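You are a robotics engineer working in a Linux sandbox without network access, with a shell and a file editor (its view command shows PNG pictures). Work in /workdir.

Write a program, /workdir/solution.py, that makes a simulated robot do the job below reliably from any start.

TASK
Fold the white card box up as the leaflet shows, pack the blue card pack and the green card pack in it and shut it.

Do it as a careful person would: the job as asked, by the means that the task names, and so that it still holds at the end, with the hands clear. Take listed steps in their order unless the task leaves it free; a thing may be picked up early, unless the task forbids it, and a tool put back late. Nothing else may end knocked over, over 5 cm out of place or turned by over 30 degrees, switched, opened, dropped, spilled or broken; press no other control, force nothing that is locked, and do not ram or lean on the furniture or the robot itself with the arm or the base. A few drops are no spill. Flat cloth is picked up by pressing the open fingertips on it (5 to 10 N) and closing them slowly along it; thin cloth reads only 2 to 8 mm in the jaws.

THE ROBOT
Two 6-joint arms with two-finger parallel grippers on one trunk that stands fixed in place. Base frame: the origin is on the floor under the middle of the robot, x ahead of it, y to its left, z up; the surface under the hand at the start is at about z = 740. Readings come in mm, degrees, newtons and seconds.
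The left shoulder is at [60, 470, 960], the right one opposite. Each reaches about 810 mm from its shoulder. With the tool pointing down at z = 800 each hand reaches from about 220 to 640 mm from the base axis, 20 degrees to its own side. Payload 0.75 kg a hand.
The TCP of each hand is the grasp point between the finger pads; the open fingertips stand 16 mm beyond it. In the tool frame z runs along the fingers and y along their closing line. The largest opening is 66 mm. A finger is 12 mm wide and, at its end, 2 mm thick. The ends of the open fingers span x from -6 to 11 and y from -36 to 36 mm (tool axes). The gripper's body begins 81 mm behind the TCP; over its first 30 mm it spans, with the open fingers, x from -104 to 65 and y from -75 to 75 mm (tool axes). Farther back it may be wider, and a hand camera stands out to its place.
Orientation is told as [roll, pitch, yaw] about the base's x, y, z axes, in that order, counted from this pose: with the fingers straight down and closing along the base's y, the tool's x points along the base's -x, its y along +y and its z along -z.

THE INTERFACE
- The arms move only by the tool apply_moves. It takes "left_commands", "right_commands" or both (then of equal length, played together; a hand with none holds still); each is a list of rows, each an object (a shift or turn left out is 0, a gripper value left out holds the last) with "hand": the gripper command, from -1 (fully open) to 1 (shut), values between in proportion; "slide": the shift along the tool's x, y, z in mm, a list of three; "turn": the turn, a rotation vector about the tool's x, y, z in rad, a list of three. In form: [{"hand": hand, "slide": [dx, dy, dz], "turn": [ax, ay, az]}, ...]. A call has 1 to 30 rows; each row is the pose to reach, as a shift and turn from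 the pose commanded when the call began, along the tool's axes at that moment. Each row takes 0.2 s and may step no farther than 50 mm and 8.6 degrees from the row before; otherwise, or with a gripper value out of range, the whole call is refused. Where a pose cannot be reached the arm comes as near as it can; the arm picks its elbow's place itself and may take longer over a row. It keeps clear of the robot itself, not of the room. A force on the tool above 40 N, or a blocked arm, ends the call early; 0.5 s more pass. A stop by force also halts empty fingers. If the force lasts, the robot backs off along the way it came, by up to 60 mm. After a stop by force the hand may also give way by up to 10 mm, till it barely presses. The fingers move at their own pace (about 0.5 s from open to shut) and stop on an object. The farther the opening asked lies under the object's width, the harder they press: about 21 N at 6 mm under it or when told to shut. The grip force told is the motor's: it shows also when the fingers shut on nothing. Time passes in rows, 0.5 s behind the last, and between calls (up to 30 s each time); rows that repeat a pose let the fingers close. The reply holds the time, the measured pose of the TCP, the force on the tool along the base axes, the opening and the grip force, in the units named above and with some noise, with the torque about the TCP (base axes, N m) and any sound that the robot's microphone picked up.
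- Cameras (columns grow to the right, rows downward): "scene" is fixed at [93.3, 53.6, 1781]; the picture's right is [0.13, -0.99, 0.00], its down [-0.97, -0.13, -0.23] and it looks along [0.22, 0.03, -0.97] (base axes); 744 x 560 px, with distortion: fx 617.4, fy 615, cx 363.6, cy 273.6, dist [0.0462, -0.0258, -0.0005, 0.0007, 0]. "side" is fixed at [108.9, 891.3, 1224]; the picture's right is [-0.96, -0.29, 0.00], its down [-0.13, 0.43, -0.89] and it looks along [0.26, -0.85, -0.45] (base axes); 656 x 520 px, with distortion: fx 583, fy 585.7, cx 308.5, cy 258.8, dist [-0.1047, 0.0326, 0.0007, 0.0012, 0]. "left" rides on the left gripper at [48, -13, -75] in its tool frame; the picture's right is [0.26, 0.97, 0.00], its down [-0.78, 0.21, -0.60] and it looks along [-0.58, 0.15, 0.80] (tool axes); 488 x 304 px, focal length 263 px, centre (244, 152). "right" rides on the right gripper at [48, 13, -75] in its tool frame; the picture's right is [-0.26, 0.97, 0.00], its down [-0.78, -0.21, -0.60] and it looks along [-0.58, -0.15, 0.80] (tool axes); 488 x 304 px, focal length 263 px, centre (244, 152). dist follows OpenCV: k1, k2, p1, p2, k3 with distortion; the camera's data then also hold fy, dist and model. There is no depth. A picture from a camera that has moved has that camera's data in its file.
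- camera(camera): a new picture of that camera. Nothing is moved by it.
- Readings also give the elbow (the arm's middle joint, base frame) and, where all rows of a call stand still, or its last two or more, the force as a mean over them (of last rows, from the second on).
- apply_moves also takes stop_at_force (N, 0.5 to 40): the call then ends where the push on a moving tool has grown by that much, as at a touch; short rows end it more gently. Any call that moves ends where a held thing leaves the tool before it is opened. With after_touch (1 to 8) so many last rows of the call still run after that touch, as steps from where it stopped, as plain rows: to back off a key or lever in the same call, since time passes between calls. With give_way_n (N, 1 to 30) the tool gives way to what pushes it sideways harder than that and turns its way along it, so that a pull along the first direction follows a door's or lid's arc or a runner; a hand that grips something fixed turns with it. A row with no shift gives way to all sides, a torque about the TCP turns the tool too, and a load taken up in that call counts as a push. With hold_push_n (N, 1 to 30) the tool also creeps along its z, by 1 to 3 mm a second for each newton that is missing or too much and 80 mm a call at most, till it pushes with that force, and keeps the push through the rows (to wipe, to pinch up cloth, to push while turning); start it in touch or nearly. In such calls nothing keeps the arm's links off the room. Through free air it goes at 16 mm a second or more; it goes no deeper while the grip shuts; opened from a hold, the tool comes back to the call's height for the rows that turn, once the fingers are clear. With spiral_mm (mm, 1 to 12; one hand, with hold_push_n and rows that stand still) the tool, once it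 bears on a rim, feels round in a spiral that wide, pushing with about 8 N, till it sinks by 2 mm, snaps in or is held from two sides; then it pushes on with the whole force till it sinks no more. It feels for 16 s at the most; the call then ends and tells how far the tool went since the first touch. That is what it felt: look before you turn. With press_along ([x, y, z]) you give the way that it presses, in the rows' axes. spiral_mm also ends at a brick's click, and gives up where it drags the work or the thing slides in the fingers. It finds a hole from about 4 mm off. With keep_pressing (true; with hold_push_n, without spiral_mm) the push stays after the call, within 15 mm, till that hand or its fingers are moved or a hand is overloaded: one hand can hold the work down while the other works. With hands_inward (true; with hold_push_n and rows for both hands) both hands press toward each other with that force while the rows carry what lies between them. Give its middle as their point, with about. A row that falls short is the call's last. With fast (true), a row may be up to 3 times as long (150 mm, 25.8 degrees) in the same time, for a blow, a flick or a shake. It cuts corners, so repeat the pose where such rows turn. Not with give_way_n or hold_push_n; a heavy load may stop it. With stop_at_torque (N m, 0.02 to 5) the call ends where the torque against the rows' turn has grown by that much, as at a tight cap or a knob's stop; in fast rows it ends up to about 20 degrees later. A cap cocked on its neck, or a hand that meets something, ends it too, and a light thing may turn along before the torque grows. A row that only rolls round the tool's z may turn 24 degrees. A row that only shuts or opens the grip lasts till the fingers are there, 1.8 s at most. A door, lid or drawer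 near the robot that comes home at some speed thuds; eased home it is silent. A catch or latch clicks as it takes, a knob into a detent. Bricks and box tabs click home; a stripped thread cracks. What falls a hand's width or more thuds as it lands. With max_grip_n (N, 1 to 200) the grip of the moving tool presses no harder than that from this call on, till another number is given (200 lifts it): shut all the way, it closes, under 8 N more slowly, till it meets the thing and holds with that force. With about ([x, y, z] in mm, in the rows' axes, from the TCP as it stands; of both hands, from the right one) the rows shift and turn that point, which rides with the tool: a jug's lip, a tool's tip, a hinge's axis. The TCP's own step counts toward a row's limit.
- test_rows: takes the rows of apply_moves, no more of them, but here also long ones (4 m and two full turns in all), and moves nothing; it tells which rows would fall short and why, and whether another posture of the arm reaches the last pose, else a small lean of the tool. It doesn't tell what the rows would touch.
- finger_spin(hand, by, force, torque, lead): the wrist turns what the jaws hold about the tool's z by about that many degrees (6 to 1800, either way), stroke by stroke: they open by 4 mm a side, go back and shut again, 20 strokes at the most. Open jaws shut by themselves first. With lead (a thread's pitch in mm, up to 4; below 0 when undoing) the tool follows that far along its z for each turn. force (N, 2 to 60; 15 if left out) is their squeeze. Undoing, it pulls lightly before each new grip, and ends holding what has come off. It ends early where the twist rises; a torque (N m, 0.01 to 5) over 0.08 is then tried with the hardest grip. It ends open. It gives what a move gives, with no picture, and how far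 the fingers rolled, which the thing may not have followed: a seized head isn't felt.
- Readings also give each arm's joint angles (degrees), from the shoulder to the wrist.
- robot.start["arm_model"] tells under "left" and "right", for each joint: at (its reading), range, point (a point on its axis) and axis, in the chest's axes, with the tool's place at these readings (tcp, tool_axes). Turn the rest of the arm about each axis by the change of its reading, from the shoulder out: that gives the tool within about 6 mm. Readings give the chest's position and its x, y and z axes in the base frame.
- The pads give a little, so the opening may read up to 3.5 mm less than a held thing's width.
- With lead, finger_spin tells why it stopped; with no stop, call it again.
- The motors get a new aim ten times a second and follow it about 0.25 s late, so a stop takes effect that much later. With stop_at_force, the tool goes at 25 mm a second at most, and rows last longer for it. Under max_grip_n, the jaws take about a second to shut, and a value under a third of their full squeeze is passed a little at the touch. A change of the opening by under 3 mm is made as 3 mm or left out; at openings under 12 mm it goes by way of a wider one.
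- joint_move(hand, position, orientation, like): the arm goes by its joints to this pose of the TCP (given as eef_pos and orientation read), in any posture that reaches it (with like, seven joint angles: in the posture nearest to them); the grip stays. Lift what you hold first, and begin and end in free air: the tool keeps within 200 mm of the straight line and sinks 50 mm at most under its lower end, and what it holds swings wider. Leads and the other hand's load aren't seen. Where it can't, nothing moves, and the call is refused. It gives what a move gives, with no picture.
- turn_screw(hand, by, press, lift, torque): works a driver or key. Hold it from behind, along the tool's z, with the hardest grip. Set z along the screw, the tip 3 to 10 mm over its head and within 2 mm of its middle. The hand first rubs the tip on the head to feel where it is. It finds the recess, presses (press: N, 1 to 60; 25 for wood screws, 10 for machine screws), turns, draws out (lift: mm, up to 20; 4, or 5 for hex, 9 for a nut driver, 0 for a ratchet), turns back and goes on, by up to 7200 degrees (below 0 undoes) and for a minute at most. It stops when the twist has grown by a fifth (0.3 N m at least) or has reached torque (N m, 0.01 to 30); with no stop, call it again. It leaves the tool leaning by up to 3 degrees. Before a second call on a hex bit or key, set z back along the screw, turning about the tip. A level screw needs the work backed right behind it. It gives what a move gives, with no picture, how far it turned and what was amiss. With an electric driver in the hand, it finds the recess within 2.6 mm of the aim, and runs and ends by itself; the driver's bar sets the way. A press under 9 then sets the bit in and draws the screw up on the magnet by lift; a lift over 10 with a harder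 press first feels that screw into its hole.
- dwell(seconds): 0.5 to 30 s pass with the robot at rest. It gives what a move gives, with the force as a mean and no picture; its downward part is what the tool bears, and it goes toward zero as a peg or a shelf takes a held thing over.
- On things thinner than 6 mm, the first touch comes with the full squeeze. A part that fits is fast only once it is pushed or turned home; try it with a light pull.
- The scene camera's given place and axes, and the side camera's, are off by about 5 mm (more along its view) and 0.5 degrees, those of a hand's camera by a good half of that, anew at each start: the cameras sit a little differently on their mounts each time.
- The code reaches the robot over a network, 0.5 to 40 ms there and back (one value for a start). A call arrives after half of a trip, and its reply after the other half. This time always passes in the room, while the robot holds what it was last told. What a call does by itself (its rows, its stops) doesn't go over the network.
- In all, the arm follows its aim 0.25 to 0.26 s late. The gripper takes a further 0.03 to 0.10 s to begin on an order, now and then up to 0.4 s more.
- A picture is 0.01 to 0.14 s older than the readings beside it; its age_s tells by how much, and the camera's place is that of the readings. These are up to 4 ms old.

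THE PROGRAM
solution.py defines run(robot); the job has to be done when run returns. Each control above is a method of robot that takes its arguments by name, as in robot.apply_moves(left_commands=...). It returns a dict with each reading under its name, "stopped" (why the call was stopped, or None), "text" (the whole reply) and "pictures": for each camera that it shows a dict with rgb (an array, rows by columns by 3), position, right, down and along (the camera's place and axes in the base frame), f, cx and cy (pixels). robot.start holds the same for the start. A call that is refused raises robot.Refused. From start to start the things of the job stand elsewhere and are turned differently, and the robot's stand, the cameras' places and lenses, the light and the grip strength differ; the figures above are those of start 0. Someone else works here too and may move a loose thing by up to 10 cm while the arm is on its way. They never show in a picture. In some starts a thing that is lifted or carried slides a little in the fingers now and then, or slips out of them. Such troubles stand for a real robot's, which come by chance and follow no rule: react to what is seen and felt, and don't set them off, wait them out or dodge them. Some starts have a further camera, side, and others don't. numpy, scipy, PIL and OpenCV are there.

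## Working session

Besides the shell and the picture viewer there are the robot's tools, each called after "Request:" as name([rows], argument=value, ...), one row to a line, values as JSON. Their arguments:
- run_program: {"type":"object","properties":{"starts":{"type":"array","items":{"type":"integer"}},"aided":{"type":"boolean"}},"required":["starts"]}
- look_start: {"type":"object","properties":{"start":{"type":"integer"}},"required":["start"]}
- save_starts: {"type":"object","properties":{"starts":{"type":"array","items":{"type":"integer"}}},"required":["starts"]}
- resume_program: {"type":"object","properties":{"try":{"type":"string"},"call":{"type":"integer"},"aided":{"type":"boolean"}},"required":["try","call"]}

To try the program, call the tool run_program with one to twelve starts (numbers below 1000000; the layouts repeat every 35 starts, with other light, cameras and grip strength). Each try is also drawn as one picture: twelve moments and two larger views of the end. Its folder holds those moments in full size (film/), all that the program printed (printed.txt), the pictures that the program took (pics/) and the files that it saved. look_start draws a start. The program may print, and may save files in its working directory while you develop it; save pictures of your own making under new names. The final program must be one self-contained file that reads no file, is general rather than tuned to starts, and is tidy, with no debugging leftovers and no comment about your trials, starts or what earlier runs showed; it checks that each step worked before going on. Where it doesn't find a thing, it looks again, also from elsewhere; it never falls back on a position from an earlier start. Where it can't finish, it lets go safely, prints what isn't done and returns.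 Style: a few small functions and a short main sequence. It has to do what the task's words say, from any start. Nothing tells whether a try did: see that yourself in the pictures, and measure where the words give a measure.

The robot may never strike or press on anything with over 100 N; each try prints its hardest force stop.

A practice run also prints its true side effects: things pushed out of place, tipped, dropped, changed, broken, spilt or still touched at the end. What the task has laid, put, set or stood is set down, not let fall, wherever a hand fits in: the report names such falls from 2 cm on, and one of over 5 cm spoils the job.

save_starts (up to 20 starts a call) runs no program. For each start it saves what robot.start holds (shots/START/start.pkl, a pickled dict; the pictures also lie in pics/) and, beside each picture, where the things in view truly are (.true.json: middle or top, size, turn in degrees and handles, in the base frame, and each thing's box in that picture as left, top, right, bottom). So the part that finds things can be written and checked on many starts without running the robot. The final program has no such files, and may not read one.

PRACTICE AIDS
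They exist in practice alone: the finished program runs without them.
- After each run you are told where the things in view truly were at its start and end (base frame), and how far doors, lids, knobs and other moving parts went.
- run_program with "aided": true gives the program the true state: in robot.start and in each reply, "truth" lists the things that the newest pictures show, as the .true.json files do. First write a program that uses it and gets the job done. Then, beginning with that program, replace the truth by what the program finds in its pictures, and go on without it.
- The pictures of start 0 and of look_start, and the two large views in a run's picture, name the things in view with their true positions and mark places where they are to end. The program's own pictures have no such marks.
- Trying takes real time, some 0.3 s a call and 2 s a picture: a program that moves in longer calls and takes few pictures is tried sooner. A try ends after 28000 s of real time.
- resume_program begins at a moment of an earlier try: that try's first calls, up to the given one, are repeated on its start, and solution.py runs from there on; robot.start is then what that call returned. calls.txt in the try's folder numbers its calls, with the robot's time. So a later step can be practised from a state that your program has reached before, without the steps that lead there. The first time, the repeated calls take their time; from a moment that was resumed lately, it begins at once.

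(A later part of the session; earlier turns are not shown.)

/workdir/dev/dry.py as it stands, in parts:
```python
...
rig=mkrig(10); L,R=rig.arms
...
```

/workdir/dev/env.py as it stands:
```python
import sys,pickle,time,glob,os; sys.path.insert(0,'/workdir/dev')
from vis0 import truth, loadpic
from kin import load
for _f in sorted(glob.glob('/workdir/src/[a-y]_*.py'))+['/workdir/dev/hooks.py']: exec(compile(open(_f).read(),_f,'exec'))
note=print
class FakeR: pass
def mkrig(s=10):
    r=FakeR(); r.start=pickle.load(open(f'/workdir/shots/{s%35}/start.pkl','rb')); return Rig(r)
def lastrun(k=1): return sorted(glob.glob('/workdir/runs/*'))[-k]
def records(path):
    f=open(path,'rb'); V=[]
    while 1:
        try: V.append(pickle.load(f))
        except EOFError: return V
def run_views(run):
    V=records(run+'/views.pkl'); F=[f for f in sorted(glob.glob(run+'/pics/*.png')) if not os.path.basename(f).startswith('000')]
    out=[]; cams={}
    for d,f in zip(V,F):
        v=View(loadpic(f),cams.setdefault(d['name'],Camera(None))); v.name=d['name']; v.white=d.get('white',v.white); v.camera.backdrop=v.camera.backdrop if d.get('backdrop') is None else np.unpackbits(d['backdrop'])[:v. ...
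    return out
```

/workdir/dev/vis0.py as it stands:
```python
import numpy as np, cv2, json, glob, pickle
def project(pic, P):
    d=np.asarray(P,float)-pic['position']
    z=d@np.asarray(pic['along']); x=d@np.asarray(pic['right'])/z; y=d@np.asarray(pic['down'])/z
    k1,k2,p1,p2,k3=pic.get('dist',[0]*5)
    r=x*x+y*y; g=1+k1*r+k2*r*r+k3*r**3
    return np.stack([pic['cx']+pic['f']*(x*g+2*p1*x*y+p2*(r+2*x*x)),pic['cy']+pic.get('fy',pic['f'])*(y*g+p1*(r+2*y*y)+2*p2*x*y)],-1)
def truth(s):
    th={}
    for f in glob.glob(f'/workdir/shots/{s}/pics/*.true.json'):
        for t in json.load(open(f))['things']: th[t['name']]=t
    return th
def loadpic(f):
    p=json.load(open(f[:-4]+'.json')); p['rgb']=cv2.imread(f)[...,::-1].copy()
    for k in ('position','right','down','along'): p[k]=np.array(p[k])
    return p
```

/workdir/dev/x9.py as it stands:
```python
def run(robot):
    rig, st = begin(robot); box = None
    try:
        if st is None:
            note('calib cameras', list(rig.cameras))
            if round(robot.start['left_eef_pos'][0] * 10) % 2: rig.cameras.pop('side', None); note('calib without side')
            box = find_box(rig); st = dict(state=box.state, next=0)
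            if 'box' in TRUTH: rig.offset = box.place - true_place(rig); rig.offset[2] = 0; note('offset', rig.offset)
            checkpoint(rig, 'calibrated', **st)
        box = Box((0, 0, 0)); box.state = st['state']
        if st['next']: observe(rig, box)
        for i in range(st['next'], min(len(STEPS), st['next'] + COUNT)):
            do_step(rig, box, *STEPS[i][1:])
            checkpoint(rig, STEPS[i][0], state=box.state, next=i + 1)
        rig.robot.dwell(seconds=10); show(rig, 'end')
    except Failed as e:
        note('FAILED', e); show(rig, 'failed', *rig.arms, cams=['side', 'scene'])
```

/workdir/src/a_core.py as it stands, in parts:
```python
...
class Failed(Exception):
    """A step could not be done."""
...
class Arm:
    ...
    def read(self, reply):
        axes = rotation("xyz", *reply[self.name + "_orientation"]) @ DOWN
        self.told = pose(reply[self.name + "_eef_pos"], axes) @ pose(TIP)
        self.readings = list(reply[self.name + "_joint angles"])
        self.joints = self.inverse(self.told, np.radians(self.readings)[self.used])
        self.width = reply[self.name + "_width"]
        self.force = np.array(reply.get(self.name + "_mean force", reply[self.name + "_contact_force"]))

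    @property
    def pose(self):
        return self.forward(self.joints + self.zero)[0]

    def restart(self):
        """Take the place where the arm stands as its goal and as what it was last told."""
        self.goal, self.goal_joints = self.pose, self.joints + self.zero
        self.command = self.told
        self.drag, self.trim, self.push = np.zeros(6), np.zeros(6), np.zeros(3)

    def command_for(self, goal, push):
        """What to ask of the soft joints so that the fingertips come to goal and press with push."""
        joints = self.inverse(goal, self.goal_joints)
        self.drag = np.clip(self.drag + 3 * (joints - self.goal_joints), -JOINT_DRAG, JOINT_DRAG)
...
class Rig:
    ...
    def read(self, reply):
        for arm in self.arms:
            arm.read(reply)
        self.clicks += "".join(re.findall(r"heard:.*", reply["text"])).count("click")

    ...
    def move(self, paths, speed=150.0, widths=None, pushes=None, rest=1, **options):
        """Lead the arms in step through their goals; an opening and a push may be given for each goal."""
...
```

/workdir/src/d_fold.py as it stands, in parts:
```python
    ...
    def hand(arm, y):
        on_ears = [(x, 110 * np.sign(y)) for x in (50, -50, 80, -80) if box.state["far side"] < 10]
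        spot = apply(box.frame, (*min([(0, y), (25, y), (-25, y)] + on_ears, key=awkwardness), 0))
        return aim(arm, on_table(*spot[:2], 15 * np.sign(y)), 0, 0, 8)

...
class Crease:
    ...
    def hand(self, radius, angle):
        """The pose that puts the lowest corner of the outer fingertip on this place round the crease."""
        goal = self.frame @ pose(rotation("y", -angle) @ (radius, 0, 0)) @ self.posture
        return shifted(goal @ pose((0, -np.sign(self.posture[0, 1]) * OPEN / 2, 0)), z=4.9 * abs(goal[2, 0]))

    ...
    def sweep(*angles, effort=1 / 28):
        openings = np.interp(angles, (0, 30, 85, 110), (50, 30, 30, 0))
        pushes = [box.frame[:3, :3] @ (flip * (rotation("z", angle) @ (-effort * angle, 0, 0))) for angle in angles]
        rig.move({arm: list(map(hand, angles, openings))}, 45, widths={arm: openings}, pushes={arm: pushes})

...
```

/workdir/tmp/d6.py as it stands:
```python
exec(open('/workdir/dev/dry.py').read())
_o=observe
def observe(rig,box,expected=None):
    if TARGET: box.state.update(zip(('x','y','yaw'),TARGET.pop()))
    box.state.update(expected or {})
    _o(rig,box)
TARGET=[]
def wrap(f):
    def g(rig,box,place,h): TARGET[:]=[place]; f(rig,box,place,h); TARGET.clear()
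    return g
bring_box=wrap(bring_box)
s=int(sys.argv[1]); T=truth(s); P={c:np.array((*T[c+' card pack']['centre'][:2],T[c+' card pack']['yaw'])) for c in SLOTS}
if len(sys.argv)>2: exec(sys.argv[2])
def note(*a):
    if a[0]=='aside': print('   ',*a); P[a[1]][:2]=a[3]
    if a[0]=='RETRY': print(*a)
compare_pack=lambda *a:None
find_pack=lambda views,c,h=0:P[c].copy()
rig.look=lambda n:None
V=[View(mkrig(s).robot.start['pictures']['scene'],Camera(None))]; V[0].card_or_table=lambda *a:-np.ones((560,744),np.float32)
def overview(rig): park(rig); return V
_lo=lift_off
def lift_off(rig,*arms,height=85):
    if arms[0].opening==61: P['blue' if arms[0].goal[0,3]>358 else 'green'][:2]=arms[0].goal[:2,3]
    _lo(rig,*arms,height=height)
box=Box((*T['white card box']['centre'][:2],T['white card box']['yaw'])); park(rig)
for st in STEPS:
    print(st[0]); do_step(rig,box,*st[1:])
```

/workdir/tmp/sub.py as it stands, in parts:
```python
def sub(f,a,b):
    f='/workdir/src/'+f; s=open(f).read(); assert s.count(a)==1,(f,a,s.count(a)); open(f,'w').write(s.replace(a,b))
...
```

```bash
cd /workdir && cat > tmp/t8.py <<'E'
exec(open('/workdir/dev/env.py').read())
run=sys.argv[1]; a0,a1=map(int,sys.argv[2:4])
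for d in records('runs/'+run+'/trace.pkl'):
    if a0<=d['n']<=a1:
        t=d['truth']
        print(d['n'],*['%s%s e%s F%s w%.0f'%(a[0],(x:=d[a])['pose'][:3,3].round().astype(int),(x['pose']-x['goal'])[:3,3].round().astype(int),x['force'].round().astype(int),x['width']) for a in d['moved']],'|',np.round(t['box']['centre']).astype(int) if 'box' in t else '',*['%s=%.0f'%(k,t[k]['now']) for k in sys.argv[4:] if k in t])
E
python3 tmp/t8.py 063_start109 128 146 SF SN eFB eNB; python3 tmp/t8.py 063_start135 112 124 SF SN eFB eNB; dev/log.sh 118 'pack|RETRY|gripped|set|aside' | cut -c1-200 | head -40
```

```text
128 r[364 -65 760] e[2 2 2] F[ 0 -2  2] w66 | [359 -13 742] SF=81 SN=83 eFB=-1 eNB=-0
129 r[365 -66 746] e[2 1 1] F[-1 -3 21] w66 | [359 -13 741] SF=81 SN=83 eFB=-1 eNB=-0
130 l[447  94 766] e[1 1 1] F[0 0 1] w63 | [359 -13 741] SF=81 SN=83 eFB=-1 eNB=-0
131 l[388  65 768] e[-3 -4  3] F[-3  3  2] w30 | [359 -13 741] SF=81 SN=83 eFB=92 eNB=-0
132 l[443  21 759] e[13  4  7] F[-4  3  2] w0 | [359 -13 741] SF=70 SN=83 eFB=172 eNB=-0
133 l[409  51 761] e[ 2 -1  1] F[ 0 -2 -3] w0 | [359 -13 741] SF=69 SN=83 eFB=111 eNB=-0
135 l[411  83 764] e[ 2  3 -1] F[-1  1 -1] w0 | [359 -13 741] SF=69 SN=83 eFB=89 eNB=-0
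136 l[412  80 828] e[3 0 3] F[ 1  0 -2] w0 | [359 -13 741] SF=69 SN=83 eFB=89 eNB=-0
137 l[269  89 768] e[-1  1  3] F[ 1 -1  1] w63 | [359 -13 741] SF=69 SN=83 eFB=89 eNB=-0
138 l[311  69 761] e[-15   1  -4] F[-11  14   6] w31 | [370 -19 743] SF=69 SN=105 eFB=89 eNB=24
139 l[304  35 756] e[ 8 18  2] F[-4 28 19] w2 | [382 -33 741] SF=69 SN=116 eFB=89 eNB=-1
140 l[300  45 759] e[-11  -5  -2] F[ 2 -8 -5] w2 | [380 -26 742] SF=69 SN=100 eFB=89 eNB=-1
142 l[297  71 763] e[-10  -5  -2] F[ 4 -8 -8] w3 | [372  -9 744] SF=69 SN=89 eFB=89 eNB=-10
143 l[297  78 792] e[-11   2 -33] F[  8 -18 -24] w3 | [371   1 762] SF=69 SN=89 eFB=89 eNB=-11
144 l[380 519 929] e[ 0 -1 -1] F[-4  0  0] w3 r[ 379 -470  933] e[-1  0  3] F[-1  0 -2] w66 | [464 508 861] SF=69 SN=86 eFB=88 eNB=-14
112 l[348  89 755] e[-2  1  0] F[ 0 -1  1] w66 r[ 376 -163  759] e[0 2 3] F[1 0 1] w66 | [356 -10 742] SF=81 SN=82 eFB=-1 eNB=-1
113 l[347  89 743] e[-3  1  0] F[-1  0 18] w66 r[ 373 -166  743] e[-2  0  0] F[ 3  0 20] w66 | [356 -11 742] SF=81 SN=82 eFB=-1 eNB=-1
114 l[354  94 743] e[-4 -1  0] F[-9  0 18] w65 r[ 356 -163  743] e[-2 -3  0] F[ 9  1 14] w65 | [355  -8 742] SF=81 SN=82 eFB=-1 eNB=-1
115 l[382 520 935] e[2 0 5] F[-3 -1  0] w66 r[ 380 -469  929] e[ 0  1 -1] F[ 0 -1 -2] w66 | [355  -7 742]
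117 r[358 -71 757] e[-2 -1 -1] F[-2 -2  2] w66 | [355  -7 742] SF=81 SN=82 eFB=-1 eNB=-1
118 r[359 -69 746] e[-1  1  0] F[-4 -4 23] w66 | [356  -6 741] SF=81 SN=82 eFB=-1 eNB=-1
119 l[445  87 768] e[-1 -2  3] F[ 1 -1  1] w63 | [356  -6 741] SF=81 SN=82 eFB=-1 eNB=-1
120 l[416  83 768] e[25 17  3] F[ 3 10  4] w31 | [356  -6 743] SF=107 SN=82 eFB=20 eNB=-1
121 l[480  56 765] e[51 42 13] F[-7 24 19] w3 | [383 -15 742] SF=112 SN=82 eFB=9 eNB=-1
123 l[480  55 772] e[ 7 -3  5] F[-1  1 -1] w30 r[374 -79 748] e[0 1 1] F[ 1  1 -2] w66 | [379 -14 742] SF=88 SN=82 eFB=8 eNB=-1
124 l[482  53 871] e[ 8 -5 11] F[ 0  0 -3] w30 r[378 -78 867] e[5 2 7] F[-1  0 -1] w66 | [378 -14 742] SF=82 SN=82 eFB=7 eNB=-1
===== runs/063_start118
offset [ 4.3 -4.3 0. ]
33 pack blue [ 384. -258. 60.] err[-0.3 2.3 0. ]
aside blue [ 384. -258. 60.] (np.float64(485.0), np.float64(-340.0))
38 pack blue [ 482. -338. 60.] err[-0.3 2.3 0. ]
50 pack green [409. 542. 108.] err[ 0.7 -0.7 4. ]
197 pack green [422. 520. 3.] err[ 13.7 -22.7 79. ]
229 pack green [408. 541. 108.] err[-0.3 -1.7 4. ]
450 pack blue close [ 483. -340. 60.] err[0.7 0.3 0. ]
454 gripped R[ 480.9 -341. 3. ] e[-2.1 -1. -1. ] F[0 0 2] w55 | box[356 -8 741] 0 t0 eFF=90 eNF=90 F=90 rim=94 in=85 flap=70
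457 set R[387.9 -2.2 6.4] e[-3.3 0.3 -0.3] F[-4 -4 7] w55 | SF=90 SN=90 eFB=92 eNB=94 B=8 wF=89
461 pack blue [390. -1. 90.] err[ 0.7 -0.7 -1. ]
489 pack green close [412. 545. 103.5] err[ 3.7 2.3 -0.5]
493 gripped L[408.2 543.6 1.6] e[-3.8 -1.4 -2.4] F[0 0 1] w0 | wN=89
RETRY the pack is not in the fingers []
509 pack green [396. 599. 100.5] err[-0.3 1.3 -3.5]
524 pack green close [401. 601. 103.5] err[ 4.7 3.3 -0.5]
530 gripped L[402.2 601.1 3.7] e[ 1.2 0.1 -0.3] F[0 0 1] w55 | 
533 set L[328.8 -5.7 11. ] e[-0.9 0.2 4.3] F[-2 2 12] w55 | 
537 pack green [328. -6. 90.] err[ 0.7 0.3 -1. ]
checkpoints 33 82 125 166 197 217 253 284 310 332 372 412 441 462 538 568 least fit 0.94
```

```bash
cd /workdir && cat > tmp/t9.py <<'E'
exec(open('/workdir/dev/env.py').read())
import re,collections
S=collections.defaultdict(list)
for run in sorted(sum([glob.glob('runs/'+p) for p in sys.argv[1:]],[])):
    T={d['n']:d for d in records(run+'/trace.pkl')}
    for i,m in enumerate(re.finditer(r'(\d+) ear (.)',open(run+'/log.txt').read())):
        if i>5: break
        d=T[int(m[1])-1]; x=d[d['moved'][0]]; k=('SF','SN')[i%2]; d2=T[int(m[1])]; y=d2[d2['moved'][0]]; e=('eFB','eNB','eFF','eNF','eFB','eNB')[i]
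        S[i].append((np.linalg.norm((x['pose']-x['goal'])[:3,3]),d['truth'].get(k,{}).get('now',np.nan),d['truth'].get(e,{}).get('now',np.nan),d2['truth'].get(k,{}).get('now',np.nan),d2['truth'].get(e,{}).get('now',np.nan)))
for i,v in S.items():
    v=np.array(v); print(i,len(v),'lag',np.sort(v[:,0])[-4:],*['%s %.0f..%.0f..%.0f'%(n,np.nanmin(c),np.nanmedian(c),np.nanmax(c)) for n,c in zip(('side','ear','side2','ear2'),v.T[1:])])
E
python3 tmp/t9.py '058*'; python3 tmp/t9.py '06[23]*'; grep -n "pose - .*goal\|goal - .*pose" src/*.py
```

```text
0 10 lag [7.1 7.1 7.2 7.2] side 82..82..83 ear 90..93..94 side2 37..72..73 ear2 152..171..172
1 10 lag [4.6 4.8 4.9 6. ] side 82..83..84 ear 88..90..93 side2 67..70..75 ear2 172..172..172
2 10 lag [7.3 7.9 8.2 9.7] side 42..82..83 ear -2..93..95 side2 42..72..73 ear2 -2..168..170
3 10 lag [4.7 5.  5.  5.4] side 82..83..84 ear 89..90..92 side2 69..73..75 ear2 172..172..172
4 10 lag [9.2 9.2 9.3 9.9] side 42..90..90 ear 78..94..96 side2 42..90..90 ear2 78..172..172
5 10 lag [6.1 6.2 6.9 8.9] side 75..90..91 ear 90..90..95 side2 75..90..91 ear2 90..172..172
0 23 lag [ 7.7  7.7  7.9 30.3] side 80..82..107 ear 20..94..97 side2 69..72..112 ear2 9..171..172
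1 23 lag [ 4.9  4.9  9.7 15.8] side 80..82..105 ear -1..91..95 side2 69..70..116 ear2 -1..172..172
2 22 lag [8.2 8.3 8.5 8.9] side 73..82..83 ear -0..94..97 side2 70..73..74 ear2 -0..170..172
3 22 lag [4.8 4.9 5.1 7.5] side 70..82..84 ear -0..91..93 side2 68..73..77 ear2 172..172..172
4 22 lag [9.6 9.6 9.6 9.8] side 73..90..90 ear 87..95..99 side2 73..90..90 ear2 87..172..172
5 22 lag [ 6.   6.3  6.6 10.2] side 89..90..91 ear 90..93..96 side2 89..90..91 ear2 90..172..172
src/a_core.py:242:            astray = [arm for arm in arms if np.linalg.norm((arm.goal - arm.pose)[:3, 3]) > within]
src/e_lid.py:134:        if (right.pose - right.goal)[2, 3] > 8:
src/f_pack.py:63:    if (arm.pose - arm.goal)[2, 3] > 7:
```

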